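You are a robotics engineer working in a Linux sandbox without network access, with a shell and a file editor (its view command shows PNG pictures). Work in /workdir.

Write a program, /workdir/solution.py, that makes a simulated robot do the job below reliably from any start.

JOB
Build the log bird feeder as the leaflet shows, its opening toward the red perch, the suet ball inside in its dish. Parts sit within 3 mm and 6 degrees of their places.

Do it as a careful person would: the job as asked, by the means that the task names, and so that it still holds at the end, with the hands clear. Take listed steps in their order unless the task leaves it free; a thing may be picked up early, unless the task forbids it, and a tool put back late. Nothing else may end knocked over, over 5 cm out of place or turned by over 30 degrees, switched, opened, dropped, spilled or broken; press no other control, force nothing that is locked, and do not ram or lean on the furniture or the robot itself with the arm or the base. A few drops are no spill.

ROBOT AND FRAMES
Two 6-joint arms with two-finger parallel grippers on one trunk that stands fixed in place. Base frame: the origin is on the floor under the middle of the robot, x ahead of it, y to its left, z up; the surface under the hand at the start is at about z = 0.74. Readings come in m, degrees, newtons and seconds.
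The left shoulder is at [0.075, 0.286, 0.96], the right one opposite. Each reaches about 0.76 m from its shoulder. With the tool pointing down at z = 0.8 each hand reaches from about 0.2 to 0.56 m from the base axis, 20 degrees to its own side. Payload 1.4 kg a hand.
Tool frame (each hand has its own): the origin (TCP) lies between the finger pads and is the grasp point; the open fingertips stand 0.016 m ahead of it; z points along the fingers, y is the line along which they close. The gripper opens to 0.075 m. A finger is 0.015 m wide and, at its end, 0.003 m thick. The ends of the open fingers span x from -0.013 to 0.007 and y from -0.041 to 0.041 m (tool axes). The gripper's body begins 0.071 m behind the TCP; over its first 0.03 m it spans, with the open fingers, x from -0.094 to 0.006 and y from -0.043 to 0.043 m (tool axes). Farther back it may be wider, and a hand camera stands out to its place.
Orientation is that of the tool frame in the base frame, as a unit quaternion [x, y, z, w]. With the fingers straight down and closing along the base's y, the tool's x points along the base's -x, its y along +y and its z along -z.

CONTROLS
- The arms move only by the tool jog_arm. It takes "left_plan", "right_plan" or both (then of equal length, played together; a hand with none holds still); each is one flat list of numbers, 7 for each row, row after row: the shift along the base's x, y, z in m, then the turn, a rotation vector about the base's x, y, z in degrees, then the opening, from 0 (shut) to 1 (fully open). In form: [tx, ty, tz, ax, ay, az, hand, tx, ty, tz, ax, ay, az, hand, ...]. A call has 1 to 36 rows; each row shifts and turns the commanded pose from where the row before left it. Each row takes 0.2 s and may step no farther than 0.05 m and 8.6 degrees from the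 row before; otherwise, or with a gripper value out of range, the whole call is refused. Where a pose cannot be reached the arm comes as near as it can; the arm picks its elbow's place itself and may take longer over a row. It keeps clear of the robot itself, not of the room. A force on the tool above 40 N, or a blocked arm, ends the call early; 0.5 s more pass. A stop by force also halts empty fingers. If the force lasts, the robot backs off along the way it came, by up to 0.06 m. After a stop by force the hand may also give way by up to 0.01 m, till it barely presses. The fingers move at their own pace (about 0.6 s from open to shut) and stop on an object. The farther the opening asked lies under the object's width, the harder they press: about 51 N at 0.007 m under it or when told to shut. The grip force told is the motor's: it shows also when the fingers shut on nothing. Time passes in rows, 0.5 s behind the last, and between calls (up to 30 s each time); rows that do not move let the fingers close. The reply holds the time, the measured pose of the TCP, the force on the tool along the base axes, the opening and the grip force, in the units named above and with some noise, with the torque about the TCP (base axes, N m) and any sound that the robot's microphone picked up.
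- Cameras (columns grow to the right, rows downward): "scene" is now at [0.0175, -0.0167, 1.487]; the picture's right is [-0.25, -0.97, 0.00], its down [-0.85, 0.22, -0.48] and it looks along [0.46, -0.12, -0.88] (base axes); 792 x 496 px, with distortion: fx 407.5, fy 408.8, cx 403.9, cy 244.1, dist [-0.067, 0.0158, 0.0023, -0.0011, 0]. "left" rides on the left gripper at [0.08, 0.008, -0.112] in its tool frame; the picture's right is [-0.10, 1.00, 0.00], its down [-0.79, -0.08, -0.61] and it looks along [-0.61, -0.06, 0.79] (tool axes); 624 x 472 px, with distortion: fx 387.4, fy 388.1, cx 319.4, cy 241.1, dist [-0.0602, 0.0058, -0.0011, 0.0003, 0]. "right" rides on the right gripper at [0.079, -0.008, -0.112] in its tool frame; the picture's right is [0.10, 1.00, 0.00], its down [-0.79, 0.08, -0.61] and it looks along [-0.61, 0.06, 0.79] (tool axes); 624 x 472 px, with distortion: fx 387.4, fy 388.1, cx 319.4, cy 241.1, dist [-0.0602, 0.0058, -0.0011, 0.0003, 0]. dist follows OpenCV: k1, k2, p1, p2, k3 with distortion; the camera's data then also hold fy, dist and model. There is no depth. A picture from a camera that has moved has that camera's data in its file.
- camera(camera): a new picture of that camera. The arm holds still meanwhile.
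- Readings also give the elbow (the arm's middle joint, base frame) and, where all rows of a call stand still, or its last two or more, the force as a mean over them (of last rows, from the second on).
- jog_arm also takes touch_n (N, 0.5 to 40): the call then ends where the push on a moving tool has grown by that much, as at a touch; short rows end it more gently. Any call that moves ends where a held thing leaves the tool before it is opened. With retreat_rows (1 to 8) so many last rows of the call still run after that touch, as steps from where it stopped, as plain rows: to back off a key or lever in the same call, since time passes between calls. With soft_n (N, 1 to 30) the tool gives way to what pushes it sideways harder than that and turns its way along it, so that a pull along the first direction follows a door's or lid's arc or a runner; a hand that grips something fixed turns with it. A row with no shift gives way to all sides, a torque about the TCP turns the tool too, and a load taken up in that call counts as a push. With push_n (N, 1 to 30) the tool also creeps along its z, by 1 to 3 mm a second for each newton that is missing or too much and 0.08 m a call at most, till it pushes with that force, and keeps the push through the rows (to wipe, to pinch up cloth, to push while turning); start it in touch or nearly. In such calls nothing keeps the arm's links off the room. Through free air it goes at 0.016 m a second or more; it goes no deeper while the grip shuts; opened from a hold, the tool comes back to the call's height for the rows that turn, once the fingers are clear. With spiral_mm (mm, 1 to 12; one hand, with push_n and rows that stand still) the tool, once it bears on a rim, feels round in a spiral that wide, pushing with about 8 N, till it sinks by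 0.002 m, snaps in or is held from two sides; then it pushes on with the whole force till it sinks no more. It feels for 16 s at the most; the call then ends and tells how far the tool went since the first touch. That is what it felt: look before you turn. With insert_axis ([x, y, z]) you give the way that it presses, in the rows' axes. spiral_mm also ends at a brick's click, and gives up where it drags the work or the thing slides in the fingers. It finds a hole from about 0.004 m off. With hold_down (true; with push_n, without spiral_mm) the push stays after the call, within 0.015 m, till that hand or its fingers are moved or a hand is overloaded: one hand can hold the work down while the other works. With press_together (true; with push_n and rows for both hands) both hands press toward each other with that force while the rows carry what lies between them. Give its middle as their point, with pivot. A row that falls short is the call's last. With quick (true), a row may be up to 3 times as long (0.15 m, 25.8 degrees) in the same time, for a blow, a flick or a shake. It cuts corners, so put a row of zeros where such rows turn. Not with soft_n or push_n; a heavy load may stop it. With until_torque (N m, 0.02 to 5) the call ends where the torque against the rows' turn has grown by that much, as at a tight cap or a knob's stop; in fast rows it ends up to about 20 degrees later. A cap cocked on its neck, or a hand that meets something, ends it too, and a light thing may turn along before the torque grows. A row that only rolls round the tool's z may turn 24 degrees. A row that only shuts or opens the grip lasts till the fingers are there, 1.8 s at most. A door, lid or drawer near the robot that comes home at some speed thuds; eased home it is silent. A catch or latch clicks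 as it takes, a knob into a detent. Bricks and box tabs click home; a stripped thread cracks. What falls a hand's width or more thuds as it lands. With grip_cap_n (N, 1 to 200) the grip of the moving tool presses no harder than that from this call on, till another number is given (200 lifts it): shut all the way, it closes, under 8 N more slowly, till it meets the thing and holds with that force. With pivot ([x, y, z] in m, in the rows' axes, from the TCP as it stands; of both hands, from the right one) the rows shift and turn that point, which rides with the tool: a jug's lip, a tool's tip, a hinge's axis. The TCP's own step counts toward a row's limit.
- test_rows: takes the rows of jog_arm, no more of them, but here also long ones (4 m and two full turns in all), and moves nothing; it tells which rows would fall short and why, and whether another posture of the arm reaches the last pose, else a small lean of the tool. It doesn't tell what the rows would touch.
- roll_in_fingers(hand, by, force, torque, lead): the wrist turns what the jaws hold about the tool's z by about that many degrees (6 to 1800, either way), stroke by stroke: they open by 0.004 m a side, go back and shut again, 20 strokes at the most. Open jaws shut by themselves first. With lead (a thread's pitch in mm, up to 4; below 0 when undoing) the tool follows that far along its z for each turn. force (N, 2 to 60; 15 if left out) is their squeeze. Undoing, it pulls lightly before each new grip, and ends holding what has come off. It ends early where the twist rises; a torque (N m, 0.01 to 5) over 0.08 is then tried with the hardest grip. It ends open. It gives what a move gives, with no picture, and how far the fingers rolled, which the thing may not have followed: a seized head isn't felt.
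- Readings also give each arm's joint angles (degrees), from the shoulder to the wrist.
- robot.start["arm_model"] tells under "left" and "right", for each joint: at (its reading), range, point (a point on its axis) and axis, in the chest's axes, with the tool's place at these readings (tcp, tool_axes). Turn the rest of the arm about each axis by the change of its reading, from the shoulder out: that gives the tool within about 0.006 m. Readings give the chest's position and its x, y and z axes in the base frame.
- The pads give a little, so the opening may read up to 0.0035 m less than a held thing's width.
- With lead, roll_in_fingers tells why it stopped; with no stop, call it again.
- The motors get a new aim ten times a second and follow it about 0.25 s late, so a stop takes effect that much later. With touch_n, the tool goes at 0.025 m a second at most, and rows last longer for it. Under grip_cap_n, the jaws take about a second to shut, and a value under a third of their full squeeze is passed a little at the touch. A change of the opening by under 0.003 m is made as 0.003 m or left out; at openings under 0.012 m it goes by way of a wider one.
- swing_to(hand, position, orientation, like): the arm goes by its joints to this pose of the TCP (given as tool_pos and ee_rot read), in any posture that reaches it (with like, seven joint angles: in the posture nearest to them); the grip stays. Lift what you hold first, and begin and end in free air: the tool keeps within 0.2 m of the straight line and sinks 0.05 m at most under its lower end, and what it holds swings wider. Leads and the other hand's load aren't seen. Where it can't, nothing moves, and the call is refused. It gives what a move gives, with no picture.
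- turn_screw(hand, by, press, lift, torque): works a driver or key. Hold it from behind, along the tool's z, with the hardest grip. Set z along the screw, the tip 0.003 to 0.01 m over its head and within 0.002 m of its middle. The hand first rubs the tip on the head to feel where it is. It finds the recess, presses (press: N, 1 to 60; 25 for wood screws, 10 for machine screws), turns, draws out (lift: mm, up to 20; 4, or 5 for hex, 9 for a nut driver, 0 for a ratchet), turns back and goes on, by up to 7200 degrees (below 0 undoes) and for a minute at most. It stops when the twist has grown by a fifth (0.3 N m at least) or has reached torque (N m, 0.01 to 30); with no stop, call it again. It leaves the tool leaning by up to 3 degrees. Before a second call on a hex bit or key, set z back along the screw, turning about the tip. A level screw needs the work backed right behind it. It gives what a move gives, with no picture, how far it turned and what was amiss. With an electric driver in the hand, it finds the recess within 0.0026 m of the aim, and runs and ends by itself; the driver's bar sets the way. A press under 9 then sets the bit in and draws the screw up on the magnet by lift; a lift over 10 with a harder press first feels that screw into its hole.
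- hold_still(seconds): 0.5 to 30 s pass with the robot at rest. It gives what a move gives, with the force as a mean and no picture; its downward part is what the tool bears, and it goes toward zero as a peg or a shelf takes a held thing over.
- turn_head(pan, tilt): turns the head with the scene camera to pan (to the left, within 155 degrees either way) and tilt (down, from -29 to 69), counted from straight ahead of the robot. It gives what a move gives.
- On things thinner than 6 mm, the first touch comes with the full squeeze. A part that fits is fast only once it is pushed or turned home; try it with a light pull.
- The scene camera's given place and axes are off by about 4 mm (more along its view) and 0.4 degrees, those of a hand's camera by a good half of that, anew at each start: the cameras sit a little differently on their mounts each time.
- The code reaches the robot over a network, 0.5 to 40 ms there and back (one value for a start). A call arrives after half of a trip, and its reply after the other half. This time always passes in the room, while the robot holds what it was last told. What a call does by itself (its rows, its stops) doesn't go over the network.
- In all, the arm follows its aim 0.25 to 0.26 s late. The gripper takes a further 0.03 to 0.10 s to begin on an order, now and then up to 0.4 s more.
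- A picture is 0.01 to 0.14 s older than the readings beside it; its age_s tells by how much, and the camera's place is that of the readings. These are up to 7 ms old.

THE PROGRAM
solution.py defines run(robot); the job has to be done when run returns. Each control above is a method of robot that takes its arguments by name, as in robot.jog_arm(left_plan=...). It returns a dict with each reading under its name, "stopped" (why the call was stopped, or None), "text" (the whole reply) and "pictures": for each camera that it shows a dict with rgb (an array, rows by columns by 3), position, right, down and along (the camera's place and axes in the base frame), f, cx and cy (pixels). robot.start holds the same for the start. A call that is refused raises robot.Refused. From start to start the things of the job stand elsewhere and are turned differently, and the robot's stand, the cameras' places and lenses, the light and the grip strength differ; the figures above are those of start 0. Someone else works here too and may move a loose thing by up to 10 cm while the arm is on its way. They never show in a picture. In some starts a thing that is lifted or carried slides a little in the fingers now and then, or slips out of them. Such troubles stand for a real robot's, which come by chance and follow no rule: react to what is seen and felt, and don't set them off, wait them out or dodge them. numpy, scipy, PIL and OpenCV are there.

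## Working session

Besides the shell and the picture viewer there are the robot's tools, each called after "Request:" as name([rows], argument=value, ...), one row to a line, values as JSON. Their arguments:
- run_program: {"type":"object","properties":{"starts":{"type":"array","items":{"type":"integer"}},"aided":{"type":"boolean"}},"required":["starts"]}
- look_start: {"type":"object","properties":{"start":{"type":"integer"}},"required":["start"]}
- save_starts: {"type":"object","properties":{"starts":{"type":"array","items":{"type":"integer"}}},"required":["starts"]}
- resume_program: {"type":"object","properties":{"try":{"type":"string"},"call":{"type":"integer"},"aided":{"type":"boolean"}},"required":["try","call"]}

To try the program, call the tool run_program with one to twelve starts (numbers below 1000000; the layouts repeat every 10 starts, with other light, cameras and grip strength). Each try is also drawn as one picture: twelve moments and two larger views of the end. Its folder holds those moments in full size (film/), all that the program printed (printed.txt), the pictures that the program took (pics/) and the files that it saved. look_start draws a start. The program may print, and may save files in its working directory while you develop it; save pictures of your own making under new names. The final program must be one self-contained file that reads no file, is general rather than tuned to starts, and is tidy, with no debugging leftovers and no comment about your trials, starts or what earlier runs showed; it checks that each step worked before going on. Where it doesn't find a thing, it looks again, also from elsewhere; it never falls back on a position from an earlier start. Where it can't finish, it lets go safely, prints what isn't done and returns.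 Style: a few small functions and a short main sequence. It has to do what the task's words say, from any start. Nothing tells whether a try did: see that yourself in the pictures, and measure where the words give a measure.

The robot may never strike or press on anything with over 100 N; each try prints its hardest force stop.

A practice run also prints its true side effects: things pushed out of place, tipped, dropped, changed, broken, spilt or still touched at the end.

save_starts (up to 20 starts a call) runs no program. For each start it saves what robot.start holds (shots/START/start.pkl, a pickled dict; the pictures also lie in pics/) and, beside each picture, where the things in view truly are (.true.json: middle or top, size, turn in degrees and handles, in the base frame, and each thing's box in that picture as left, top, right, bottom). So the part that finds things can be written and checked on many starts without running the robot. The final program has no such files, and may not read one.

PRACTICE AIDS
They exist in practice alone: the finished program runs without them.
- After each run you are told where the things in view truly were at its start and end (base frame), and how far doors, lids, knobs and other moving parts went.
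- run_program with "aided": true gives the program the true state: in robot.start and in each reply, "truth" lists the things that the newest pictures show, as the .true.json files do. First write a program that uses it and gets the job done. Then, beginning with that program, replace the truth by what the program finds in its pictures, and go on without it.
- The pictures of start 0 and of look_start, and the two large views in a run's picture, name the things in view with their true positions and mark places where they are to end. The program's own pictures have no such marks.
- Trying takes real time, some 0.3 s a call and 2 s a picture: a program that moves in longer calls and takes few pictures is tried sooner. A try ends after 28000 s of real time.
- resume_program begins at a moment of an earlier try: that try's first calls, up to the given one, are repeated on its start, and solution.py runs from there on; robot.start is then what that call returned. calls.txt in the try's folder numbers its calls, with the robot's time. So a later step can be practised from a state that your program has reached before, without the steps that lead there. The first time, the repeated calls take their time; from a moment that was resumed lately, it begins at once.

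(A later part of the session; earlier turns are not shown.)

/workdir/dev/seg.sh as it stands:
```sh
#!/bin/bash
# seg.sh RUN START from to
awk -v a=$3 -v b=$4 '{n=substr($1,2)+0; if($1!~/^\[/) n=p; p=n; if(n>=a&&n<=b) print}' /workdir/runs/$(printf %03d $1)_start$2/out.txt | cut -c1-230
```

```bash
cd /workdir; cat src/f_arm.py src/g_plan.py
```

```text
# ---------------------------------------------------------------- one arm

MOUNTS = {side: nudge(np.r_[np.multiply(place, MM), np.multiply(lean, DEG)]) for side, place, lean in (
    ("left", (79.45, 7.85, -111.88), (-28.44, -31.35, 91.77)),
    ("right", (80.54, -8.78, -111.35), (-30.57, -27.72, 81.09)))}
FULL_OPENING = 0.075
PINCH = shift(0.001, 0, 0.008)
JOINT_FRICTION = np.array([0.1, 0.3, 0.3, 0.5, 0.6, 0.45]) * DEG

# How far the true arm may be from its readings: the shoulder's place, each joint's zero, its sag and its play
# under the hand's weight, the tool's place, and a rest that holds for nearby postures only.
ERROR_SIZES = np.sqrt(np.r_[spread(10, 1).diagonal(), (np.array([1.5, 1.5, 2, 3.5, 3, 3]) * DEG) ** 2,
                            (np.array([0.01, 1.5, 2, 4, 4, 4]) * DEG) ** 2,
                            (np.array([0.01, 0.01, 0.01, 0.5, 0.5, 0.4]) * DEG) ** 2,
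                            spread(1.5, 0.4).diagonal(), spread(1.5, 0.45).diagonal()])


class Trouble(Exception):
    """A step did not go as planned."""


def camera_pose(picture):
    axes = np.array([picture[name] for name in ("right", "down", "along")]).T
    return pose(picture["position"], Rotation.from_matrix(axes).as_matrix())


class Arm:
    """Moves one arm by joint angles and learns from its camera where the hand truly is."""

    def __init__(self, robot, side):
        self.robot, self.side = robot, side
        self.shoulder = shift(0.06, 0.3 * SIDE[side], robot.start["chest position"][2])
        self.errors, self.doubt = np.zeros((6, 6)), np.diag(ERROR_SIZES ** 2)
        self.forearm, self.wrist, self.hand = (Body(np.eye(4), kind) for kind in ("forearm", "wrist", "palm"))
        self.camera = Body(MOUNTS[side], None, self.hand)
        self.fingers = [Body(np.eye(4), "finger", self.hand) for _ in range(2)]
        self.bodies = [self.forearm, self.wrist, self.hand, *self.fingers]
        self.pinch = Body(PINCH, None, self.hand)
        self.held, self.good_hold, self.unlucky = None, True, []
        self.grip, self.lag = FULL_OPENING, JOINT_FRICTION
        self.read(robot.start)
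        self.aim = self.seen_at = self.q

    def read(self, reply):
        tool = pose(reply[self.side + "_tool_pos"], Rotation.from_quat(reply[self.side + "_ee_rot"]).as_matrix())
        self.q, self.opening = backward(inverse(self.shoulder) @ tool), reply[self.side + "_opening"]
        self.force = np.array(reply[self.side + "_wrist_force"])
        self.forearm.local, self.wrist.local, self.hand.local = self.links_at(self.q)
        for finger, sign in zip(self.fingers, (1, -1)):
            finger.local = np.diag([1, sign, 1, 1]) @ shift(y=self.opening / 2)

    def loads(self, q):
        levers = weight_levers(q)
        return np.stack([np.ones_like(levers), levers, np.tanh(levers / 0.008)], -2)

    def links_at(self, q):
        """The true poses of forearm, wrist and tool at these readings."""
        frames = joint_frames(q + (self.loads(q) * self.errors[1:4]).sum(-2))
        return self.shoulder @ nudge(self.errors[0]) @ [frames[2], frames[3], frames[6] @ nudge(self.errors[4:].sum(0))]

    def tool_at(self, q):
        return self.links_at(q)[2]

    def true_angles(self, T):
        return backward(inverse(self.shoulder @ nudge(self.errors[0])) @ T @ inverse(nudge(self.errors[4:].sum(0))))

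    def angles_for(self, T):
        """The readings at which the tool truly has these poses, or comes near them."""
        q = self.true_angles(T)
        return np.clip(q - (self.loads(q - self.errors[1]) * self.errors[1:4]).sum(-2), JOINT_LOW, JOINT_HIGH)

    def sensitivity(self):
        T, J = forward(self.q), jacobian(self.q)
        back = T[:3, :3].T
        carried = np.block([[back, back @ np.cross(T[:3, 3], np.eye(3))], [0 * back, back]])
        return np.hstack([carried, *(J * load for load in self.loads(self.q)), np.eye(6), np.eye(6)])

    def expect(self):
        """The pose that the hand should have now, and its covariance."""
        kept = np.r_[np.ones(30), np.full(6, 0.9 * math.exp(-length(self.q - self.seen_at) / 0.6))]
        self.errors[5] *= kept[-1]
        self.doubt = self.doubt * np.outer(kept, kept) + np.diag((1 - kept ** 2) * ERROR_SIZES ** 2)
        self.seen_at, self.hand.local, H = self.q, self.tool_at(self.q), self.sensitivity()
        return self.hand.local, H @ self.doubt @ H.T

    def learn(self, doubt):
        """Takes over the hand's pose as a fit has left it."""
        H, seen = self.sensitivity(), self.hand.local
        before = H @ self.doubt @ H.T
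        gain = self.doubt @ H.T @ np.linalg.inv(before)
        for _ in range(3):
            self.errors += (gain @ offset(self.tool_at(self.q), seen)).reshape(6, 6)
        self.doubt -= gain @ (before - doubt) @ gain.T

    @property
    def rest(self):
        """A posture out of the head's view; what the hand holds stays over the table."""
        return np.array([SIDE[self.side] * (25 if self.held else 80), 0, 103, 68, 0, 0]) * DEG

    def bearing(self, point):
        return math.atan2(*(point - self.shoulder[:3, 3])[1::-1]) / DEG

    def distance(self, point):
        return length((point - self.shoulder[:3, 3])[:2])

    def homeward(self, point):
        return unit((self.shoulder[:3, 3] - point) * [1, 1, 0])

    def held_pose(self):
        return self.pinch.local @ self.held.local

    def picture(self):
        picture = self.robot.camera(camera=self.side)["pictures"][self.side]
        self.q = backward(inverse(self.shoulder) @ camera_pose(picture) @ inverse(MOUNTS[self.side]))
        return picture

    def find_fingers(self, pictures):
        """Measures how the camera sits on its mount: in the mean of unlike pictures only the fingers stay dark."""
        view, mount = View(pictures[0] | {"rgb": np.mean([p["rgb"] for p in pictures], 0)}, self.camera), MOUNTS[self.side]
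        view.chances[..., METAL] = np.interp(colour_features(view.rgb)[..., 0], (-0.5, -0.1), (1, 0))
        view.chances[..., CLOTH] = 1 - view.chances[..., METAL]

        def rated(start):
            self.camera.local = start
            outlines, _ = fit([view], self.fingers, {self.camera: (mount, spread([2, 2, 3], 0.25))}, (20, 12, 8, 5, 3), [self.hand])
            return outlines[0].support(self.fingers)[0], self.camera.local

        starts = [mount @ pose(np.multiply(step, MM)) for step in [(0, 0, 0), *box((-2, 2), (-2, 2), (-4, 4))]]
        self.camera.local = max(map(rated, starts), key=itemgetter(0))[1]

    def follow(self, path, pace=1.0, **options):
        """Goes straight from one set of joint angles to the next, at that share of the greatest speed."""
        rows = []
        for (a, b), share in zip(itertools.pairwise([self.aim, *path]), np.broadcast_to(pace, len(path))):
            fine = self.steps(a, b, 20)
            most = max(length(fine[:, :3]).max() / 0.045, length(fine[:, 3:]).max() / 8, np.abs(b - a).max() / 4)
            rows += list(self.steps(a, b, max(1, math.ceil(20 * most / share))))
        self.aim = path[-1]
        for part in np.array_split(np.c_[rows, np.full(len(rows), self.grip / FULL_OPENING)], math.ceil(len(rows) / 36)):
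            reply = self.robot.jog_arm(**{self.side + "_plan": part.ravel().tolist()}, **options)
            self.read(self.robot.hold_still(seconds=1.5) if reply["stopped"] else reply)
            self.check(reply)

    def check(self, reply):
        """Raises the trouble that has ended a move early, if any."""
        short_by = length((forward(self.q) - forward(self.aim))[:3, 3]) * ("out of reach" in reply["text"])
        if reply["stopped"] or short_by > 0.012:
            self.aim = self.q
        if self.held and self.opening < 0.0025:
            part, self.held, self.aim = self.held, None, self.q
            raise Trouble(f"the {part.kind} has slipped out of the fingers")
        if reply["stopped"] or short_by > (0.012 if "would meet" in reply["text"] else 0.05):
            raise Trouble(f"the {self.side} arm {reply['stopped'] or 'cannot get there'}")

    @staticmethod
    def steps(a, b, count):
        T = forward(np.linspace(a, b, count + 1))
        turns = Rotation.from_matrix(T[1:, :3, :3] @ T[:-1, :3, :3].transpose(0, 2, 1))
        return np.c_[np.diff(T[:, :3, 3], axis=0), turns.as_rotvec(degrees=True)]

    def line(self, start, goal):
        step = offset(start, goal)
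        shares = np.linspace(0, 1, 2 + int(length(step[:3]) / 0.007))
        return self.angles_for(np.array([start @ nudge(step * share) for share in shares]))

    def glide(self, goal, start=None, via=(), pace=0.2):
        """Moves the tool straight. From a given start, all joints first take up their play, so the stroke repeats well."""
        q = self.line(self.hand.world if start is None else start, goal)
        moving = np.abs(q[-1] - q[0]) > 0.7 * JOINT_FRICTION
        self.lag = np.where(moving, np.sign(q[-1] - q[0]) * JOINT_FRICTION, self.lag)
        run_up = [] if start is None else [*via, q[0] - 2.5 * self.lag, q[0] - 2.5 * self.lag, q[0] + self.lag]
        self.follow([*run_up, *(q[1:] + self.lag)], [0.8] * len(run_up) + [pace] * (len(q) - 1))

    def settle(self):
        """After a glide through free air: works out from the readings where the commanded pose has got to."""
        self.aim = self.q + self.lag

    def set_grip(self, opening, **options):
        self.grip = min(opening, FULL_OPENING)
        self.follow([self.aim], **options)
# ---------------------------------------------------------------- ways to hold the parts

Holds = namedtuple("Holds", "tools width cost")
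PAD = np.array(box((-5, 1, 7), [0], (2, 8, 14))) * MM
ACROSS = {"x": turn("z", 90), "y": np.eye(4), "z": turn("x", 90)}

# The axis along which the fingers close, the width there, and the box in which they may pinch (mm).
FACES = {
    "cross": [("y", 18, (-70, 0, 7), (70, 0, 25)), ("z", 32, (-28, -5, 16), (28, 5, 16))],
    "long": [("y", 18, (-90, 0, 7), (90, 0, 25)), ("z", 32, (-48, -5, 16), (48, 5, 16))],
    "stub": [("y", 18, (-25, 0, 7), (25, 0, 25)), ("x", 50, (0, -10, 3), (0, 10, 29)),
             ("z", 32, (16, -5, 16), (21, 5, 16)), ("z", 32, (-21, -5, 16), (-16, 5, 16))],
    "gable": [("y", 18, (-70, 0, 12), (70, 0, 34)), ("z", 49, (-1, -5, 24.5), (1, 5, 24.5))],
    "ridge": [("y", 14, (-105, 0, 12), (105, 0, 27)), ("z", 30, (-50, -5, 15), (50, 5, 15))],
    "roof": [("y", 12, (-95, -13, 16), (95, -13, 21)), ("z", 6, (78, -42, 3), (100, 42, 3)),
             ("z", 6, (-100, -42, 3), (-78, 42, 3))],
    "turret": [("y", 28, (-8, 0, 24), (8, 0, 38))],
    "dish": [("y", 54, (-3, 0, 15), (3, 0, 18)), ("y", 54, (-3, 0, 2), (3, 0, 6))],
    "ball": [("y", 40, (-1, 0, 21), (1, 0, 22))],
}


def symmetries(kind):
    count = {"roof": 1, "turret": 4, "dish": 24, "ball": 24}.get(kind, 2)
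    turns = turn("z", np.arange(count) * 360 / count)
    flipped = turns @ shift(z=0.032) @ turn("x", 180)
    return np.vstack([turns, flipped]) if kind in ("cross", "long", "stub") else turns


def hold_cost(kind, tools, width):
    """Good holds are central, cover the pads, and leave the part in the camera's view and clear of the hand."""
    shape = SHAPES[kind]
    inside = shape.gaps(apply(tools, PAD).reshape(-1, 3)).min(1).reshape(len(tools), -1) < 0
    cover = np.ones(len(tools)) if kind in ("turret", "dish") else inside.mean(1)
    x, y, z = np.moveaxis(apply(inverse(tools), shape.points[::1 + len(shape.points) // 300]) / MM, -1, 0)
    under_finger = (z < 18) & (x < 12) & (x > -12 + 0.85 * (z - 16))
    struck = (z < -50) | (under_finger & (np.abs(y) > width / MM / 2 + 1.5))
    unseen = (x - 80 > -0.14 * (z + 112)).any(1)
    lever = length((tools @ PINCH)[:, :3, 3] - shape.middle)
    return np.where(struck.any(1) | (cover < 0.3), np.inf, 4 * (1 - cover) ** 2 + (lever / 0.06) ** 2 + 0.6 * unseen)


@functools.cache
def holds_of(kind, count=2500):
    dice, found = np.random.default_rng(0), []
    for axis, width, low, high in FACES[kind]:
        tools = (dice.choice(symmetries(kind), count) @ shift(*dice.uniform(low, high, (count, 3)).T * MM) @ ACROSS[axis]
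                 @ turn("y", dice.uniform(0, 360, count)) @ turn("z", dice.choice([0, 180], count)) @ inverse(PINCH))
        found.append((tools, np.full(count, width * MM), hold_cost(kind, tools, width * MM)))
    holds = Holds(*map(np.concatenate, zip(*found)))
    return cheapest(holds, holds.cost, len(holds.cost))


def cheapest(options, cost, count):
    """The possible options at a new cost; of too many, the cheaper ones and some others."""
    order = np.argsort(cost)[:np.isfinite(cost).sum()]
    if len(order) > count:
        order = order[np.unique((np.linspace(0, 0.85, count) ** 3 * (len(order) - count)).astype(int) + np.arange(count))]
    return type(options)(*(field[order] for field in options._replace(cost=cost)))


# ---------------------------------------------------------------- room to move

def thinned(points, spacing):
    kept, room = [], np.full(len(points), np.inf)
    while room.max() > spacing:
        kept.append(points[room.argmax()])
        room = np.minimum(room, length(points - kept[-1]))
    return np.array(kept)


FINGER_POINTS = np.vstack([SHAPES["finger"].corners, thinned(SHAPES["finger"].points[SHAPES["finger"].points[:, 2] > -0.03], 0.005),
                           thinned(SHAPES["finger"].points, 0.016)])
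PALM_POINTS = thinned(np.vstack([SHAPES["palm"].corners, SHAPES["palm"].points]), 0.016)


def hand_points(opening):
    finger = FINGER_POINTS + np.multiply.outer(opening / 2, [0, 1, 0])[..., None, :]
    return np.concatenate([finger, finger * [1, -1, 1], np.broadcast_to(PALM_POINTS, (*np.shape(opening), *PALM_POINTS.shape))], -2)


class Ground:
    """Height maps of the table and what stands on it, grown by three margins."""
    CELL, CORNER, SIZE, MARGINS = 0.002, np.array([-0.4, -1.1]), np.array([750, 1100]), (0.002, 0.006, 0.014)

    def __init__(self, table, bodies):
        x, y = np.ogrid[:self.SIZE[0], :self.SIZE[1]]
        x, y = x * self.CELL + self.CORNER[0], y * self.CELL + self.CORNER[1]
        (near, right), (far, left) = table.min(0), table.max(0)
        over_table = (x > max(near, 0.185)) & (x < far) & (y > right - 0.03) & (y < left + 0.03)
        height = np.where(over_table, 0, np.where(np.hypot(x - 0.06, np.abs(y) - 0.3) < 0.47, 0.9, 2)).astype(np.float32)
        for body in bodies:
            low, patch = self.patch(body.kind, body.world.tobytes())
            window = height[low[0]:low[0] + patch.shape[0], low[1]:low[1] + patch.shape[1]]
            np.maximum(window, patch, out=window)
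        self.maps = []
        for margin in self.MARGINS:
            brush = cv2.getStructuringElement(cv2.MORPH_ELLIPSE, (2 * round(margin / self.CELL) + 1,) * 2)
            self.maps.append(np.maximum(cv2.dilate(height, brush) + margin * 0.7, TABLE_Z + 0.002 + margin / 4))

    @classmethod
    def cells(cls, points):
        return np.clip((points[..., :2] - cls.CORNER) / cls.CELL + 0.5, 0, cls.SIZE - 1).astype(int)

    @classmethod
    @functools.lru_cache(100)
    def patch(cls, kind, placing):
        T, shape = np.frombuffer(placing).reshape(4, 4), SHAPES[kind]
        cells = cls.cells(apply(T, shape.corners))
        low, high = cells.min(0), cells.max(0) + 1
        grid = np.moveaxis(np.mgrid[low[0]:high[0], low[1]:high[1]], 0, -1) * cls.CELL + cls.CORNER - T[:2, 3]
        rays = np.c_[grid.reshape(-1, 2) / 50, np.full(grid.size // 2, -1)]
        distance = shape.cast(50 * T[2, :3], rays @ T[:3, :3])[0]
        return low, (T[2, 3] + 50 - distance).reshape(grid.shape[:2])

    def depths(self, points):
        """For each margin, how deep the deepest of each set of points lies in the ground."""
        cells = self.cells(points) @ [self.SIZE[1], 1]
        return np.array([(height.take(cells) - points[..., 2]).max(-1) for height in self.maps])

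    def crowding(self, points):
        tight, close, near = self.depths(points)
        return np.where(tight > 0.002, np.inf, np.maximum(tight, 0) / 0.0004 + 1.5 * np.clip(close / 0.006, 0, 1) + 0.4 * np.clip(near / 0.006, 0, 1))


def strain(arm, tools):
    """Grows as the arm nears full stretch, a joint's end or a posture in which it has had trouble."""
    q = arm.true_angles(tools)
    bent = np.minimum(q[..., 2], q[..., 2] - arm.errors[1, 2] + 2 * DEG) / DEG
    room = np.minimum(q - arm.errors[1] - JOINT_LOW, JOINT_HIGH - q + arm.errors[1]) / DEG
    room[..., 2] = np.where(bent < 90, 90, room[..., 2])
    cost = (np.maximum(48 - bent, 0) / 20) ** 2 + ((np.maximum(12 - room, 0) / 8) ** 2).sum(-1)
    cost += sum(2 * np.exp(-(length(q - arm.errors[1] - posture) / 0.3) ** 2) for posture in arm.unlucky)
    return np.where((bent > 20) & (room > 1).all(-1), cost, np.inf)


def effort(arm, tools, opening, ground, rise=0.035):
    """The cost of coming down into these tool poses."""
    cost = strain(arm, tools)
    for chunk in np.array_split(np.argwhere(np.isfinite(cost)), 1 + np.isfinite(cost).sum() // 2000):
        at = tuple(chunk.T)
        cost[at] = np.maximum(cost[at], strain(arm, shift(z=rise) @ tools[at])) + 1 + tools[at][:, 2, 2]
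        cost[at] += ground.crowding(apply(tools[at], hand_points(np.broadcast_to(opening, cost.shape)[at])))
    return cost


def nearness(arm, tools, other):
    """Grows as an arm with its tool in these poses comes close to the other arm."""
    links = arm.links_at(arm.angles_for(tools))
    points = np.concatenate([apply(T, body.shape.spots[:30]) for T, body in zip(links, arm.bodies)], 1).reshape(-1, 3)
    gaps = np.min([body.shape.gaps(apply(inverse(body.world), points)).min(1) for body in other.bodies], 0)
    return (np.maximum(0.06 - gaps.reshape(len(tools), -1).min(1), 0) / 0.012) ** 2


def way_to(arm, goal, ground):
    """A short chain of postures that takes the arm, and what it holds, over everything to the goal."""
    points = hand_points(max(arm.grip, arm.opening))[::2]
    if arm.held:
        points = np.vstack([points, apply(arm.held_pose(), arm.held.shape.spots[:60])])

    def raised(q):
        high = np.r_[q[0], np.array([5, 88, 55, 0]) * DEG, q[5]]
        return np.array([q + share * (high - q) - [0, lift * DEG, 0, 0, 0, 0] for share, lift in (
            (0, 0), (0.15, 0), (0.3, 0), (0.6, 0), (1, 0), (0, 4), (0, 9), (0, 18), (0.25, 9), (0.5, 14))])

    def cost(a, b):
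        _, wrist, tool = arm.links_at(np.linspace(a, b, 16 + int(np.abs(b - a).max() * 10)))
        tight, _, near = ground.depths(np.concatenate([apply(tool, points), apply(wrist, SHAPES["wrist"].corners)], -2))
        span = length((b - a) * [1, 1, 0.7, 0.5, 0.4, 0.3])
        return span * (1 + (3000 * np.maximum(tight, 0) + 200 * np.maximum(near + 0.015, 0)).mean(0))

    ups, downs = raised(arm.aim), raised(goal)
    total = cost(arm.aim, ups)[:, None] + cost(ups[:, None], downs) + cost(downs, goal)
    i, j = np.unravel_index(total.argmin(), total.shape)
    return [ups[i]] * bool(i) + [downs[j]] * bool(j) + [goal]


# ---------------------------------------------------------------- planning a part's journey

Picks = namedtuple("Picks", "tools width cost approach opening")
Leg = namedtuple("Leg", "cost action arm hold target taker_hold", defaults=[None] * 5)
RELEASE_GAP, RELEASE_HEIGHT = 0.009, 0.002
EASY = 4


def picks_of(part, arm, ground, skews=4):
    """The holds that an arm can take on a lying part, also with the fingers askew where it is far away."""
    holds, dice = holds_of(part.kind), np.random.default_rng(0)
    placed = part.world @ holds.tools
    index = np.repeat(np.flatnonzero((placed[:, 2, 2] < -0.35) & (np.abs(placed[:, 2, 1]) < 0.6)), skews + 2)
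    lean, twist = dice.uniform(-1, 1, (2, len(index))) * [[35], [50]] * (np.arange(len(index)) % (skews + 2) > 1)
    lean, twist = lean * dice.random(len(index)) ** 2, twist * dice.random(len(index)) ** 0.5 * (part.kind != "dish")
    pinches = placed[index] @ PINCH
    level = unit(np.cross(pinches[:, :3, 1], [0, 0, 1])) * lean[:, None] * DEG
    pinches[:, :3, :3] = turn("z", twist)[:, :3, :3] @ Rotation.from_rotvec(level).as_matrix() @ pinches[:, :3, :3]
    gap = dice.uniform(8, 26, len(index)) + np.hypot(lean, twist) * dice.uniform(0.3, 1, len(index))
    opening, tools = np.minimum(holds.width[index] + gap * MM, FULL_OPENING), pinches @ inverse(PINCH)
    cost = holds.cost[index] + effort(arm, tools, opening, ground) + 3 * (lean != 0) + (lean / 10) ** 2 + (twist / 15) ** 2
    to_end = (part.shape.high[0] - np.abs((holds.tools[index] @ PINCH)[:, 0, 3])) / MM
    cost += (np.maximum(0.5 * np.abs(twist) - to_end, 0) / 3) ** 2
    return cheapest(Picks(holds.tools[index], holds.width[index], cost, inverse(part.world) @ tools, opening), cost, 300)


def seat_costs(kind, seat, arm, holds, ground):
    """For each hold the least cost of setting the part in its seat, and the part's pose for that.

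    The camera should look down on the house, and the fingers should centre the turret along the ridge."""
    leans = np.array([0, -2.5, 2.5, -5, 5, -8, 8] if kind in ("long", "ridge") else [0])
    seat = seat @ shift(z=0.007 if kind == "ball" else RELEASE_HEIGHT)
    poses = (seat @ shift(z=0.007) @ turn("x", leans)[:, None] @ shift(z=-0.007) @ symmetries(kind)).reshape(-1, 4, 4)
    tools = poses[:, None] @ holds.tools
    cost = 1.5 * effort(arm, tools, holds.width + RELEASE_GAP, ground, 0.025)
    cost += np.repeat(np.abs(leans) / 2.5, len(symmetries(kind)))[:, None]
    cost += (8 if kind in ("turret", "dish") else 2) * (1 + (tools @ arm.camera.local)[..., 2, 2]) ** 2
    cost += 10 * (kind == "turret") * (tools[..., :3, 1] @ seat[:3, 1]) ** 2
    return cost.min(0), poses[cost.argmin(0)]


def free_places(kind, ground, count=120):
    """Upright poses for a part on bare table within easy reach, with a cost for being hemmed in."""
    dice, shape = np.random.default_rng(0), SHAPES[kind]
    x, y = dice.uniform(0.27, 0.52, 3000), np.clip(dice.normal(0, dice.choice([0.06, 0.3], 3000)), -0.55, 0.55)
    places = on_table(x, y, dice.uniform(0, 360, len(x)))
    rims = [apply(places, shape.spots * [1, 1, 0] + shape.spot_normals * [room, room, 0] + [0, 0, 0.01]) for room in (0.004, 0.025)]
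    touching, hemmed = (ground.depths(rim)[2] > 0 for rim in rims)
    return places[~touching][:count], 0.5 * hemmed[~touching][:count]


def meeting_costs(arm, holds, meetings, ground):
    tools = meetings[:, None] @ holds.tools
    own_side = SIDE[arm.side] * apply(tools, [-WRIST_TO_TCP])[..., 0, 1]
    return effort(arm, tools, holds.width, ground, 0) + (np.maximum(0.12 - own_side, 0) / 0.04) ** 2


def clash_costs(first, second):
    """Grows as two hands on one part, or on their ways to it, come close to each other."""
    points = hand_points(np.minimum(second.width + 0.025, FULL_OPENING))[:, ::2]
    points = np.concatenate([points - [0, 0, back] for back in (0, 0.03, 0.06)], 1)
    gaps = []
    for tool, width in zip(first.tools, first.width):
        seen = apply(inverse(tool) @ second.tools, points).reshape(-1, 3)
        beside = np.c_[seen[:, 0], np.maximum(np.abs(seen[:, 1]) - width / 2 - 0.008, 0.002), seen[:, 2]]
        gap = np.minimum(SHAPES["palm"].gaps(seen).min(1) - 0.008, SHAPES["finger"].gaps(beside).min(1))
        gaps.append(gap.reshape(len(points), -1).min(1))
    return np.where(np.greater(gaps, 0.005), (0.012 / np.maximum(gaps, 0.005)) ** 2, np.inf)


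class Journey:
    """Chooses the next leg for a part: into its seat, onto a handier place on the table, or to the other hand."""

    def __init__(self, kind, seat, arms, ground):
        self.kind, self.seat, self.arms, self.ground = kind, seat, arms, ground

    def places(self):
        return free_places(self.kind, self.ground)

    @functools.cache
    def last_holds(self, arm):
        """The holds with which an arm can seat the part; without a seat, the good ones."""
        holds = holds_of(self.kind)
        holds = cheapest(holds, holds.cost, 24000 // len(symmetries(self.kind)))
        if self.seat is None:
            return cheapest(holds, np.where(holds.tools[:, 2, 2] < -0.8, holds.cost, np.inf), 40)
        return cheapest(holds, holds.cost + seat_costs(self.kind, self.seat, arm, holds, self.ground)[0], 40)

    def table_costs(self, arm, holds):
        """The cost of each place (and each way up, for logs) with each hold."""
        places, crowding = self.places
        ways = symmetries(self.kind)[::1 + len(symmetries(self.kind)) // 6]
        cost = effort(arm, places[:, None, None] @ ways[:, None] @ holds.tools, holds.width + 0.016, self.ground)
        return cost.min(1) + crowding[:, None] + holds.cost, places[:, None] @ ways[cost.argmin(1)]

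    def to_seat(self, arm, holds):
        if self.seat is None:
            return Leg(np.inf)
        cost, poses = seat_costs(self.kind, self.seat, arm, holds, self.ground)
        i = (cost + holds.cost).argmin()
        return Leg(cost[i] + holds.cost[i], "seat", arm, one_of(holds, i), poses[i])

    def onward_costs(self):
        return np.hstack([self.table_costs(arm, self.last_holds(arm))[0] for arm in self.arms]).min(1, initial=25)

    def to_table(self, arm, holds):
        holds = cheapest(holds, holds.cost, 30)
        cost, poses = self.table_costs(arm, holds)
        cost += 2 + self.onward_costs[:, None]
        place, i = np.unravel_index(cost.argmin(), cost.shape)
        return Leg(cost[place, i], "table", arm, one_of(holds, i), poses[place, i])

    def to_other_hand(self, arm, holds):
        taker, dice = next(other for other in self.arms if other is not arm), np.random.default_rng(0)
        holds, wanted = cheapest(holds, holds.cost, 30), self.last_holds(taker)
        if not len(wanted.cost):
            wanted = Journey(self.kind, None, self.arms, self.ground).last_holds(taker)
            wanted = wanted._replace(cost=wanted.cost + 4 + self.onward_costs.min())
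        meetings = shift(dice.uniform(0.34, 0.5, 500), 0, dice.uniform(0.9, 1.04, 500))
        meetings[:, :3, :3] = Rotation.random(500, 0).as_matrix()
        meetings = meetings @ pose(-SHAPES[self.kind].middle)
        cost = ((meeting_costs(arm, holds, meetings, self.ground) + holds.cost)[:, :, None] + clash_costs(holds, wanted)
                + (meeting_costs(taker, wanted, meetings, self.ground) + wanted.cost)[:, None] + 6)
        meeting, i, j = np.unravel_index(cost.argmin(), cost.shape)
        return Leg(cost[meeting, i, j], "hand", arm, one_of(holds, i), meetings[meeting], one_of(wanted, j))

    def last_resort(self, arm):
        """A pose in which a part in an awkward hold can be let go on the table, whichever way up it comes."""
        tools = (self.places[0][:, None] @ turn("y", range(-60, 61, 20)) @ DOWN).reshape(-1, 4, 4)
        points = np.vstack([apply(arm.held_pose(), arm.held.shape.corners), hand_points(arm.opening) + [0, 0, 0.004]])
        tools = shift(z=TABLE_Z + 0.002 - apply(tools, points)[..., 2].min(1)) @ tools
        poses = tools @ arm.held_pose()
        return poses[(effort(arm, tools, arm.opening + 0.016, self.ground) - 20 * poses[:, 2, 2] + 300 * poses[:, 2, 3]).argmin()]

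    def next_leg(self, options):
        """The best leg from any of these (arm, holds)."""
        best = Leg(np.inf)
        for plan, good_enough in ((self.to_seat, 5), (self.to_table, 14), (self.to_other_hand, 0)):
            legs = [plan(arm, holds) for arm, holds in options if len(holds.cost)]
            best = min([best, *legs], key=lambda leg: leg.cost)
            if best.cost < good_enough:
                break
        return best


def one_of(options, index):
    return type(options)(*(field[index] for field in options))


def in_house(x, y, z, yaw=0):
    return shift(x * MM, y * MM, z * MM) @ turn("z", yaw)


FRONT_ROOF = in_house(0, -35.75, 140.1) @ turn("x", ROOF_PITCH) @ shift(y=-0.015)

# The leaflet's steps: each part, its seat on the base (the perch is at -y) and how deep it engages (mm).
Step = namedtuple("Step", "number kind seat depth")
STEPS = [Step(number, kind, seat, depth * MM) for number, (kind, seat, depth) in enumerate([
    ("dish", in_house(0, 0, 22), 7), ("ball", in_house(0, 0, 26), 20),
    ("cross", in_house(-65, 0, 33, 90), 14), ("cross", in_house(65, 0, 33, 90), 14),
    ("long", in_house(0, 45, 51), 14), ("stub", in_house(-65, -45, 51), 14), ("stub", in_house(65, -45, 51), 14),
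    ("cross", in_house(-65, 0, 69, 90), 14), ("cross", in_house(65, 0, 69, 90), 14),
    ("long", in_house(0, 45, 87), 14), ("long", in_house(0, -45, 87), 14),
    ("gable", in_house(-65, 0, 105, 90), 14), ("gable", in_house(65, 0, 105, 90), 14),
    ("ridge", in_house(0, 0, 138), 16),
    ("roof", turn("z", 180) @ FRONT_ROOF, 12), ("roof", FRONT_ROOF, 12),
    ("turret", in_house(0, 0, 168), 14),
])]
```

```bash
cd /workdir/dev; cat build.py; cat sg.sh lg.sh; ls; cat ed.py; sed -n 1,200p ../src/z*.py 2>/dev/null | head -10
```

```text
import glob,sys
src='\n\n'.join(open(f).read().rstrip('\n')+'\n' for f in sorted(glob.glob('/workdir/src/*.py')))
if 'final' not in sys.argv:
    src+='\n\n'+open('/workdir/dev/tracer.py').read()
    for f in sys.argv[1:]: src+='\n'+open(f).read()
open('/workdir/solution.py','w').write(src); compile(src,'s','exec'); print(src.count('\n'),'lines')
#!/bin/bash
/workdir/dev/seg.sh $@ | sed 's/ d([^)]*)//g; s/ look//; s/ [0-9]*s\]/]/; s/ [0-9.]*$//' | cut -c1-170
#!/bin/bash
# short log: lg.sh RUN [START]
for d in /workdir/runs/$(printf %03d $1)_start${2:-*}; do echo "#### $d"; grep -v "  look\|  seats\|survey True 19 gone \[\] new \[\]\|CHECK\|  shut\|=== STEP" $d/out.txt | cut -c1-200; done
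__pycache__
armerr.py
armerr2.py
armerr3.py
aud.py
bias.py
build.py
calib_shapes.py
col1.py
det.py
dims.pkl
dims.py
drift.py
drifty.py
e.py
ed.py
exp.py
fing.pkl
fing.py
geo.py
hd.py
hov.py
kin.py
layouts.pkl
lg.sh
lib.py
loc.py
mont.py
ov.py
pf.py
plan.py
pm.py
rd.py
reach.py
rec.py
rect.py
replay.py
scenes.pkl
seg.sh
seq.py
sg.sh
show.py
smoke.py
st.py
t.py
t2.py
t3.py
tb.py
tr.py
tracer.py
x1.py
x2.py
x3.py
x4.py
def sub(f,a,b,n=1):
    import glob
    f=glob.glob(f'/workdir/src/{f}*.py')[0]; s=open(f).read(); assert s.count(a)>=1,(f,a); assert n==0 or s.count(a)==n,(f,a,s.count(a)); open(f,'w').write(s.replace(a,b))
```

```bash
cd /workdir/dev; cat tracer.py; ./sg.sh 28 5000 670 735
```

```text
"""debug wrapper: exec'd after the sources; logs to out.txt, saves overlays and bench state"""
import time,pickle,os,traceback,sys
sys.path.insert(0,'/workdir/dev')
from rec import Rec
np.set_printoptions(precision=1,suppress=True,linewidth=250,floatmode='fixed')
_U=np.array([1e3,1e3,1e3,1/DEG,1/DEG,1/DEG])
_KIND={'pale cross log':'cross','long log':'long','corner stub':'stub','pale gable':'gable','dark ridge beam':'ridge','shingle roof panel':'roof','red bell turret':'turret','green feed dish':'dish','suet ball':'ball','feeder base':'base'}
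class _D: pass
def P(*a): print(f'[{_D.robot.n} {time.time()-_D.t0:.0f}s]',*a,file=_D.out,flush=True)
def _draw(o,s=1.5):
    v=o.view; im=cv2.resize((255*(v.rgb/255)**.7).astype(np.uint8),None,fx=s,fy=s,interpolation=cv2.INTER_CUBIC)
    if len(o.points):
      for p,r in zip(v.project(o.placed()[0]),o.rim): cv2.circle(im,tuple(np.round(((p+.5)*s-.5)*8).astype(int)),7,(0,255,255) if r else (0,0,255),-1,cv2.LINE_AA,3)
    return im
def _f(v): return '('+' '.join(f'{x:.1f}' for x in v)+')'
def _i(v): return '('+' '.join(f'{x:.0f}' for x in v)+')'
def _desc(T): return f"{_i(T[:3,3]*1e3)} tilt{math.degrees(math.acos(np.clip(-T[2,2],-1,1))):.0f} lean{math.degrees(math.asin(np.clip(T[2,1],-1,1))):.0f}"
class _Pk(pickle.Pickler):
    def persistent_id(s,o):
        if o is _D.robot: return 'robot'
        if isinstance(o,Shape): return next(k for k,v in SHAPES.items() if v is o)
        if isinstance(o,(Outline,View)): return 'none'
        if isinstance(o,type) and globals().get(o.__name__) is o: return 'class:'+o.__name__
def _state(b):
    os.makedirs('st',exist_ok=True); _Pk(open(f'st/{_D.robot.n}.pkl','wb')).dump(b)
def load_state(path,robot):
    class Up(pickle.Unpickler):
        def persistent_load(s,i): return robot if i=='robot' else None if i=='none' else globals()[i[6:]] if i.startswith('class:') else SHAPES[i]
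    b=Up(open(path,'rb')).load(); b.outlines=[]; return b
def _wrap(owner,name,before=None,after=None):
    g=globals(); f=getattr(owner,name) if owner else g.get(name)
    if f is None: return
    def w(*a,**k):
        c=before(*a,**k) if before else None
        r=f(*a,**k)
        if after: after(r,c,*a,**k)
        return r
    setattr(owner,name,w) if owner else g.__setitem__(name,w)
def _look_b(b,*arms,**k): _state(b); return [a.hand.local for a in arms],time.process_time()
def _look_a(r,c,b,*arms,**k):
    t=f'  look {"".join(a.side[0] for a in arms)} sup'+'/'.join(f'{o.support(b.things)[0]:.2f}'[1:] for o in b.outlines)+' '+' '.join('d'+_f(offset(T,a.hand.local)*_U) for T,a in zip(c[0],arms))
    p=_D.part
    if p is not None:
        t+=' part'+','.join('{:.2f}/{:.0f}'.format(*o.support([p]))[1:] for o in b.outlines)
        for a in b.arms:
            if a.held: t+=' pinch'+_f(offset(PINCH,a.pinch.local)*_U)
        if _D.goal: t+=' err'+_f(_D.goal()*_U)
        tr=[x for x in (_D.robot.truth or []) if _KIND.get(x['name'])==p.kind]
        if tr and p.parent:
            x=min(tr,key=lambda x:length(x['centre']-p.world[:3,3])); t+=f" T{_i((apply(p.world,p.shape.middle)-x['centre'])*1e3)}"
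    P(t,'F'+_i(arms[0].force),f'{time.process_time()-c[1]:.1f}')
    os.makedirs('o',exist_ok=True)
    for i,o in enumerate(b.outlines): cv2.imwrite(f'o/{_D.robot.n}{"bc"[i-1] if i else ""}.jpg',_draw(o)[...,::-1],[1,85])
def _stock_a(r,c,b,v,*a,**k):
    new=[t for t in b.things if t not in c]; gone=[t for t in c if t not in b.things]
    if b.seated and b.outlines: P('  seats',' '.join('{}:{:.2f}/{:.0f}'.format(n,*b.support([p])) for n,p in b.seated.items()))
    P('survey',r,len(b.things),'gone',[t.kind for t in gone],'new',[(t.kind,_i(t.world[:3,3]*1e3),round(t.world[2,2],1)) for t in new] if c else len(new))
    os.makedirs('o',exist_ok=True); cv2.imwrite(f'o/{_D.robot.n}.jpg',_draw(Outline(v,b.things),2)[...,::-1],[1,85])
def _stock_b(b,v,*a,**k): _state(b); return list(b.things)
def _pick_b(b,arm,part,pick,*a):
    _D.part=part; W=[None]
    _D.goal=lambda: offset(part.world@(pick.tools if part.parent else pick.approach),arm.hand.world)
    P('PICK',part.kind,arm.side,_desc(part.world@pick.approach),f'c{pick.cost:.1f} at{_i((pick.tools@PINCH)[:3,3]*1e3)} w{pick.width*1e3:.0f} o{pick.opening*1e3:.0f} mis{math.degrees(math.acos(min(1,pick.approach[:3,1]@pick.tools[:3,1]))):.0f} q{_i(arm.angles_for(part.world@pick.approach)/DEG)}')
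def _put_b(name):
    def f(b,arm,target,*a):
        p=_D.part=arm.held; _D.goal=lambda: offset(target,p.world); T=target@inverse(arm.held_pose())
        if name=='HAND': tk=[x for x in b.arms if x is not arm][0]; _D.goal=lambda: offset(p.world@a[0].tools,tk.hand.world); P('taker',_desc(target@a[0].tools),_i(tk.angles_for(target@a[0].tools)/DEG),'at',_i((a[0].tools@PINCH)[:3,3]*1e3))
        P(name,p.kind,arm.side,_desc(T),'q'+_i(arm.angles_for(T)/DEG))
    return f
_wrap(Bench,'look',_look_b,_look_a); _wrap(Bench,'take_stock',_stock_b,_stock_a)
_wrap(None,'pick_up',_pick_b); _wrap(None,'set_in',_put_b('SEAT')); _wrap(None,'set_down',_put_b('DOWN')); _wrap(None,'hand_over',_put_b('HAND'))
_wrap(None,'close_on',None,lambda r,c,arm,*a,**k:P(f'  shut {arm.opening*1e3:.1f}',_D.robot.last[arm.side+'_finger_force'],'F'+_i(arm.force)))
_wrap(None,'advance',lambda b,*a:(_state(b),P('=== STEP',b.due.number,b.due.kind)))
_wrap(None,'refit',lambda v,p,m,*a:m.local,lambda r,c,v,p,m,*a:r and P('  REFIT',p.kind,_f(offset(c,m.local)*_U)))
def _chk(b,arm,part,step):
    _D.goal=lambda: min((offset(T,part.local) for T in step.seat@symmetries(part.kind)),key=lambda e:length(e[3:])); P('  CHECK')
_wrap(None,'check_seat',_chk)
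def _loc(r,c,clues,kind,*a):
    P('  LOCATE',kind,r and (_i(r.middle*1e3),'up',_f(r.world[2,:3]),'flat' if lies_flat(r) else 'propped'),f'{time.process_time()-c:.0f}s')
    for i,c in enumerate(clues if r else []): cv2.imwrite(f'o/{_D.robot.n}L{i}.jpg',_draw(Outline(c.view,[r],a[1]))[...,::-1],[1,85])
_wrap(None,'locate',lambda *a:time.process_time(),_loc)
_wrap(Arm,'find_fingers',None,lambda r,c,a,p:P('MOUNT',a.side,_f(offset(MOUNTS[a.side],a.camera.local)*_U)))
def _dn(b,arm,part): _D.part=part; _D.goal=None; P('DRAG',part.kind,arm.side,_i(part.middle*1e3))
_wrap(None,'draw_near',_dn)
_run=run; _print=print
def print(*a,**k):
    if 'file' not in k: _print(f'[{_D.robot.n}] !!',*a,file=_D.out,flush=True)
    if 'file' not in k and sys.exc_info()[0] not in (None,Trouble): _print('!! CAUGHT',traceback.format_exc(),file=_D.out,flush=True)
    _print(*a,**k)
def run(robot):
    _D.robot=Rec(robot); _D.t0=time.time(); _D.out=open('out.txt','w'); _D.part=_D.goal=None; _D.robot.log=P
    try: (globals().get('dev_run') or _run)(_D.robot)
    except Exception: P(traceback.format_exc()); _print("CRASH",traceback.format_exc()[-150:])
    finally: P(f'END robot {_D.robot.spent:.0f}s cpu {time.process_time():.0f}s')
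[671]   r sup.25 part.25/128 err(2.0 -1.5 -0.5 0.2 0.1 -0.2) F(-3 1 2)
[673]   shut 27.6 23.2 F(-2 -0 1)
[675]   r sup.27 part.28/136 pinch(2.2 0.0 -1.3 -0.5 -0.2 -0.3) err(-0.3 0.0 0.8 0.5 0.3 0.3) F(4 -2 -2)
[675] DOWN turret right (296 -536 783) tilt61 lean0 q(-25 38 116 38 -61 -103)
[677]   r sup.32 part.32/137 pinch(2.7 0.0 -2.3 -0.5 0.1 -0.4) err(-0.9 -3.0 14.9 -0.2 0.2 0.2) F(-1 -0 1)
[682]   seats 0:0.00/0 1:0.00/0 2:0.58/6 3:0.53/6 4:0.00/0 5:0.08/1 6:0.05/0 7:0.54/2 8:0.52/2 9:0.00/0 10:0.00/0 11:0.68/4 12:0.80/5 13:0.75/31 14:0.62/42 15:0.53/83
[682] survey True 19 gone [] new []
[682] === STEP 16 turret
[682] PICK turret right (298 -539 779) tilt13 lean-0 c0.4 at(-0 -6 31) w28 o48 mis0 q(-48 27 118 28 -14 -71)
[684]   r sup.67 part.67/82 err(-8.1 1.5 -44.6 0.2 -1.1 0.6) F(-1 0 1)
[686]   r sup.49 part.49/105 err(0.4 -0.0 0.1 0.2 -0.0 0.0) F(1 1 2)
[688]   shut 26.8 22.4 F(-1 2 3)
[690]   r sup.64 part.64/92 pinch(0.9 0.0 -1.1 0.1 1.3 -0.1) err(-0.4 -0.0 1.1 -0.1 -1.3 0.1) F(0 0 -2)
[690] SEAT turret right (497 -194 948) tilt14 lean0 q(13 36 64 64 -4 -9)
[694]   rl sup.59/.63 part.49/75,.74/31 pinch(1.4 -0.1 1.9 0.2 -11.1 -0.2) err(2.4 12.7 45.1 12.3 0.2 -0.6) F(-7 -0 -4)
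[697]   rl sup.60/.62 part.53/74,.67/30 pinch(1.1 -0.0 2.4 0.2 -11.2 -0.3) err(-22.0 60.3 14.4 14.5 4.1 0.5) F(-3 -1 -1)
[700]   rl sup.55/.61 part.53/75,.65/29 pinch(1.2 -0.0 2.2 0.2 -10.7 -0.3) err(-11.2 49.1 7.5 11.1 2.5 0.1) F(-5 -2 -3)
[701]   ROBOT jog_arm {'right hand out of reach, approached as far as the arm can': 'row 3 (row 3: joint 4 at its end (1 is at the shoulder); short by 0.007 m and 3.0 deg
[703]   rl sup.56/.62 part.50/74,.68/31 pinch(1.2 -0.0 2.5 0.2 -9.9 -0.3) err(-13.4 48.1 21.0 11.4 4.0 -0.6) F(-1 0 -3)
[706]   rl sup.55/.61 part.54/75,.68/31 pinch(1.4 -0.0 2.1 0.2 -10.6 -0.2) err(-11.2 46.5 17.5 11.4 3.3 -0.9) F(-4 -1 -1)
[709]   rl sup.56/.60 part.48/76,.65/29 pinch(1.6 -0.0 1.9 0.2 -9.2 -0.2) err(-8.9 43.4 2.3 8.4 1.9 0.1) F(6 0 -1)
[710]   ROBOT jog_arm {'right hand out of reach, approached as far as the arm can': 'row 2 (row 2: joint 4 at its end (1 is at the shoulder); short by 0.004 m and 1.0 deg
[712]   rl sup.52/.60 part.43/75,.69/29 pinch(1.6 -0.1 2.1 0.2 -9.6 -0.2) err(-9.5 49.3 10.1 10.5 2.3 0.2) F(1 -0 -1)
[716]   rl sup.55/.61 part.42/75,.68/29 pinch(1.7 -0.0 1.9 0.2 -9.9 -0.3) err(-5.9 36.2 12.8 8.8 1.5 0.3) F(3 0 -0)
[717]   ROBOT jog_arm {'right hand out of reach, approached as far as the arm can': 'row 3 (row 3: joint 4 at its end (1 is at the shoulder); short by 0.006 m and 3.0 deg
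[719]   rl sup.60/.63 part.50/74,.68/31 pinch(1.2 -0.0 2.3 0.2 -11.1 -0.3) err(-16.6 60.9 31.2 15.9 4.7 -0.6) F(-1 0 -1)
[722]   rl sup.53/.61 part.44/75,.47/30 pinch(1.7 -0.0 1.9 0.2 -10.8 -0.3) err(-11.5 38.4 1.5 8.7 2.9 -0.6) F(6 2 0)
[725]   rl sup.53/.61 part.42/75,.68/30 pinch(1.7 -0.1 2.0 0.2 -9.7 -0.3) err(-10.2 50.2 13.1 11.1 2.5 -0.4) F(3 0 -2)
[726]   ROBOT jog_arm {'right hand out of reach, approached as far as the arm can': 'row 1 (row 1: joint 4 at its end (1 is at the shoulder); short by 0.01 m and 1.0 degr
[728]   rl sup.62/.62 part.53/74,.67/30 pinch(1.2 -0.0 2.3 0.2 -10.9 -0.3) err(-11.3 56.4 21.8 14.1 2.9 -0.3) F(-4 -1 -2)
[731]   rl sup.55/.60 part.53/75,.61/30 pinch(1.2 -0.0 2.2 0.2 -11.1 -0.3) err(-8.1 37.0 -4.1 8.3 1.9 -0.2) F(-3 -1 -3)
[734]   rl sup.54/.61 part.48/75,.61/30 pinch(1.6 -0.0 1.9 0.2 -10.3 -0.3) err(-9.9 42.5 -1.5 8.6 2.5 -0.2) F(-7 -1 -3)
[735]   ROBOT jog_arm {'heard': 'thud'}
```

```bash
cd /workdir/dev; for s in 5006 5019 5009; do grep -n "Trouble" ../runs/028_start$s/out.txt | cut -c1-200; echo; done; cat replay.py
```

```text
239:[440] !! Trouble: the left arm stopped in row 1 (left hand): the force on the tool passed its limit at 41 N (the readings are from after the stop); the commanded pose is now the measured one

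39:[79] !! Trouble: the dish has slipped out of the fingers
78:[145] !! Trouble: the cross is not where it was
126:[229] !! Trouble: the long has slipped out of the fingers
357:[656] !! Trouble: the right arm stopped in row 24 (right hand): the arm was blocked; the commanded pose is now the measured one

26:[54] !! Trouble: the dish is not where it was
37:[72] !! Trouble: the left arm stopped in row 5 (left hand): the held thing left the tool; the commanded pose is now the measured one
38:[73] !! Trouble: the dish has slipped out of the fingers

from lib import *
from rec import load
import os
BASE_Y=[-.2,-.2,0,-.2,-.2,-.25,-.25,-.2,-.15,-.15]
class Fake:
    Refused=RuntimeError
    def __init__(s,R): s.R=R; s.n=0; s.start=R[0][2]
    def camera(s,camera):
        s.n+=1; assert s.R[s.n][0]=='camera' and s.R[s.n][1]['camera']==camera,(s.n,s.R[s.n][:2],camera); return s.R[s.n][2]
class Run:
    def __init__(s,name):
        r,st=name.split('_'); s.d=f'/workdir/runs/{int(r):03d}_start{st}'; s.R=list(load(s.d+'/rec.pkl')); s.robot=Fake(s.R)
        s.states=sorted(int(f[:-4]) for f in os.listdir(s.d+'/st'))
        s.base=np.array([.505,BASE_Y[int(st)%10]])
    def state(s,n):
        robot=s.robot; robot.n=n
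        class Up(pickle.Unpickler):
            def persistent_load(_,i): return robot if i=='robot' else None if i=='none' else globals()[i[6:]] if i.startswith('class:') else SHAPES[i]
        b=Up(open(f'{s.d}/st/{n}.pkl','rb')).load(); b.outlines=[]; return b
    def cams(s,n):
        c=[]
        while n+1<len(s.R) and s.R[n+1][0]=='camera' and (not c or n not in s.states): n+=1; c.append(s.R[n][1]['camera'])
        return c
    def truth(s,n,body):
        tr=[t for t in s.R[n][2].get('truth') or [] if KIND.get(t['name'])==body.kind]
        c=apply(body.world,body.shape.middle)
        t=min(tr,key=lambda t:length(t['centre']-c),default=None)
        return t if t and length(t['centre']-c)<.04 else None
```

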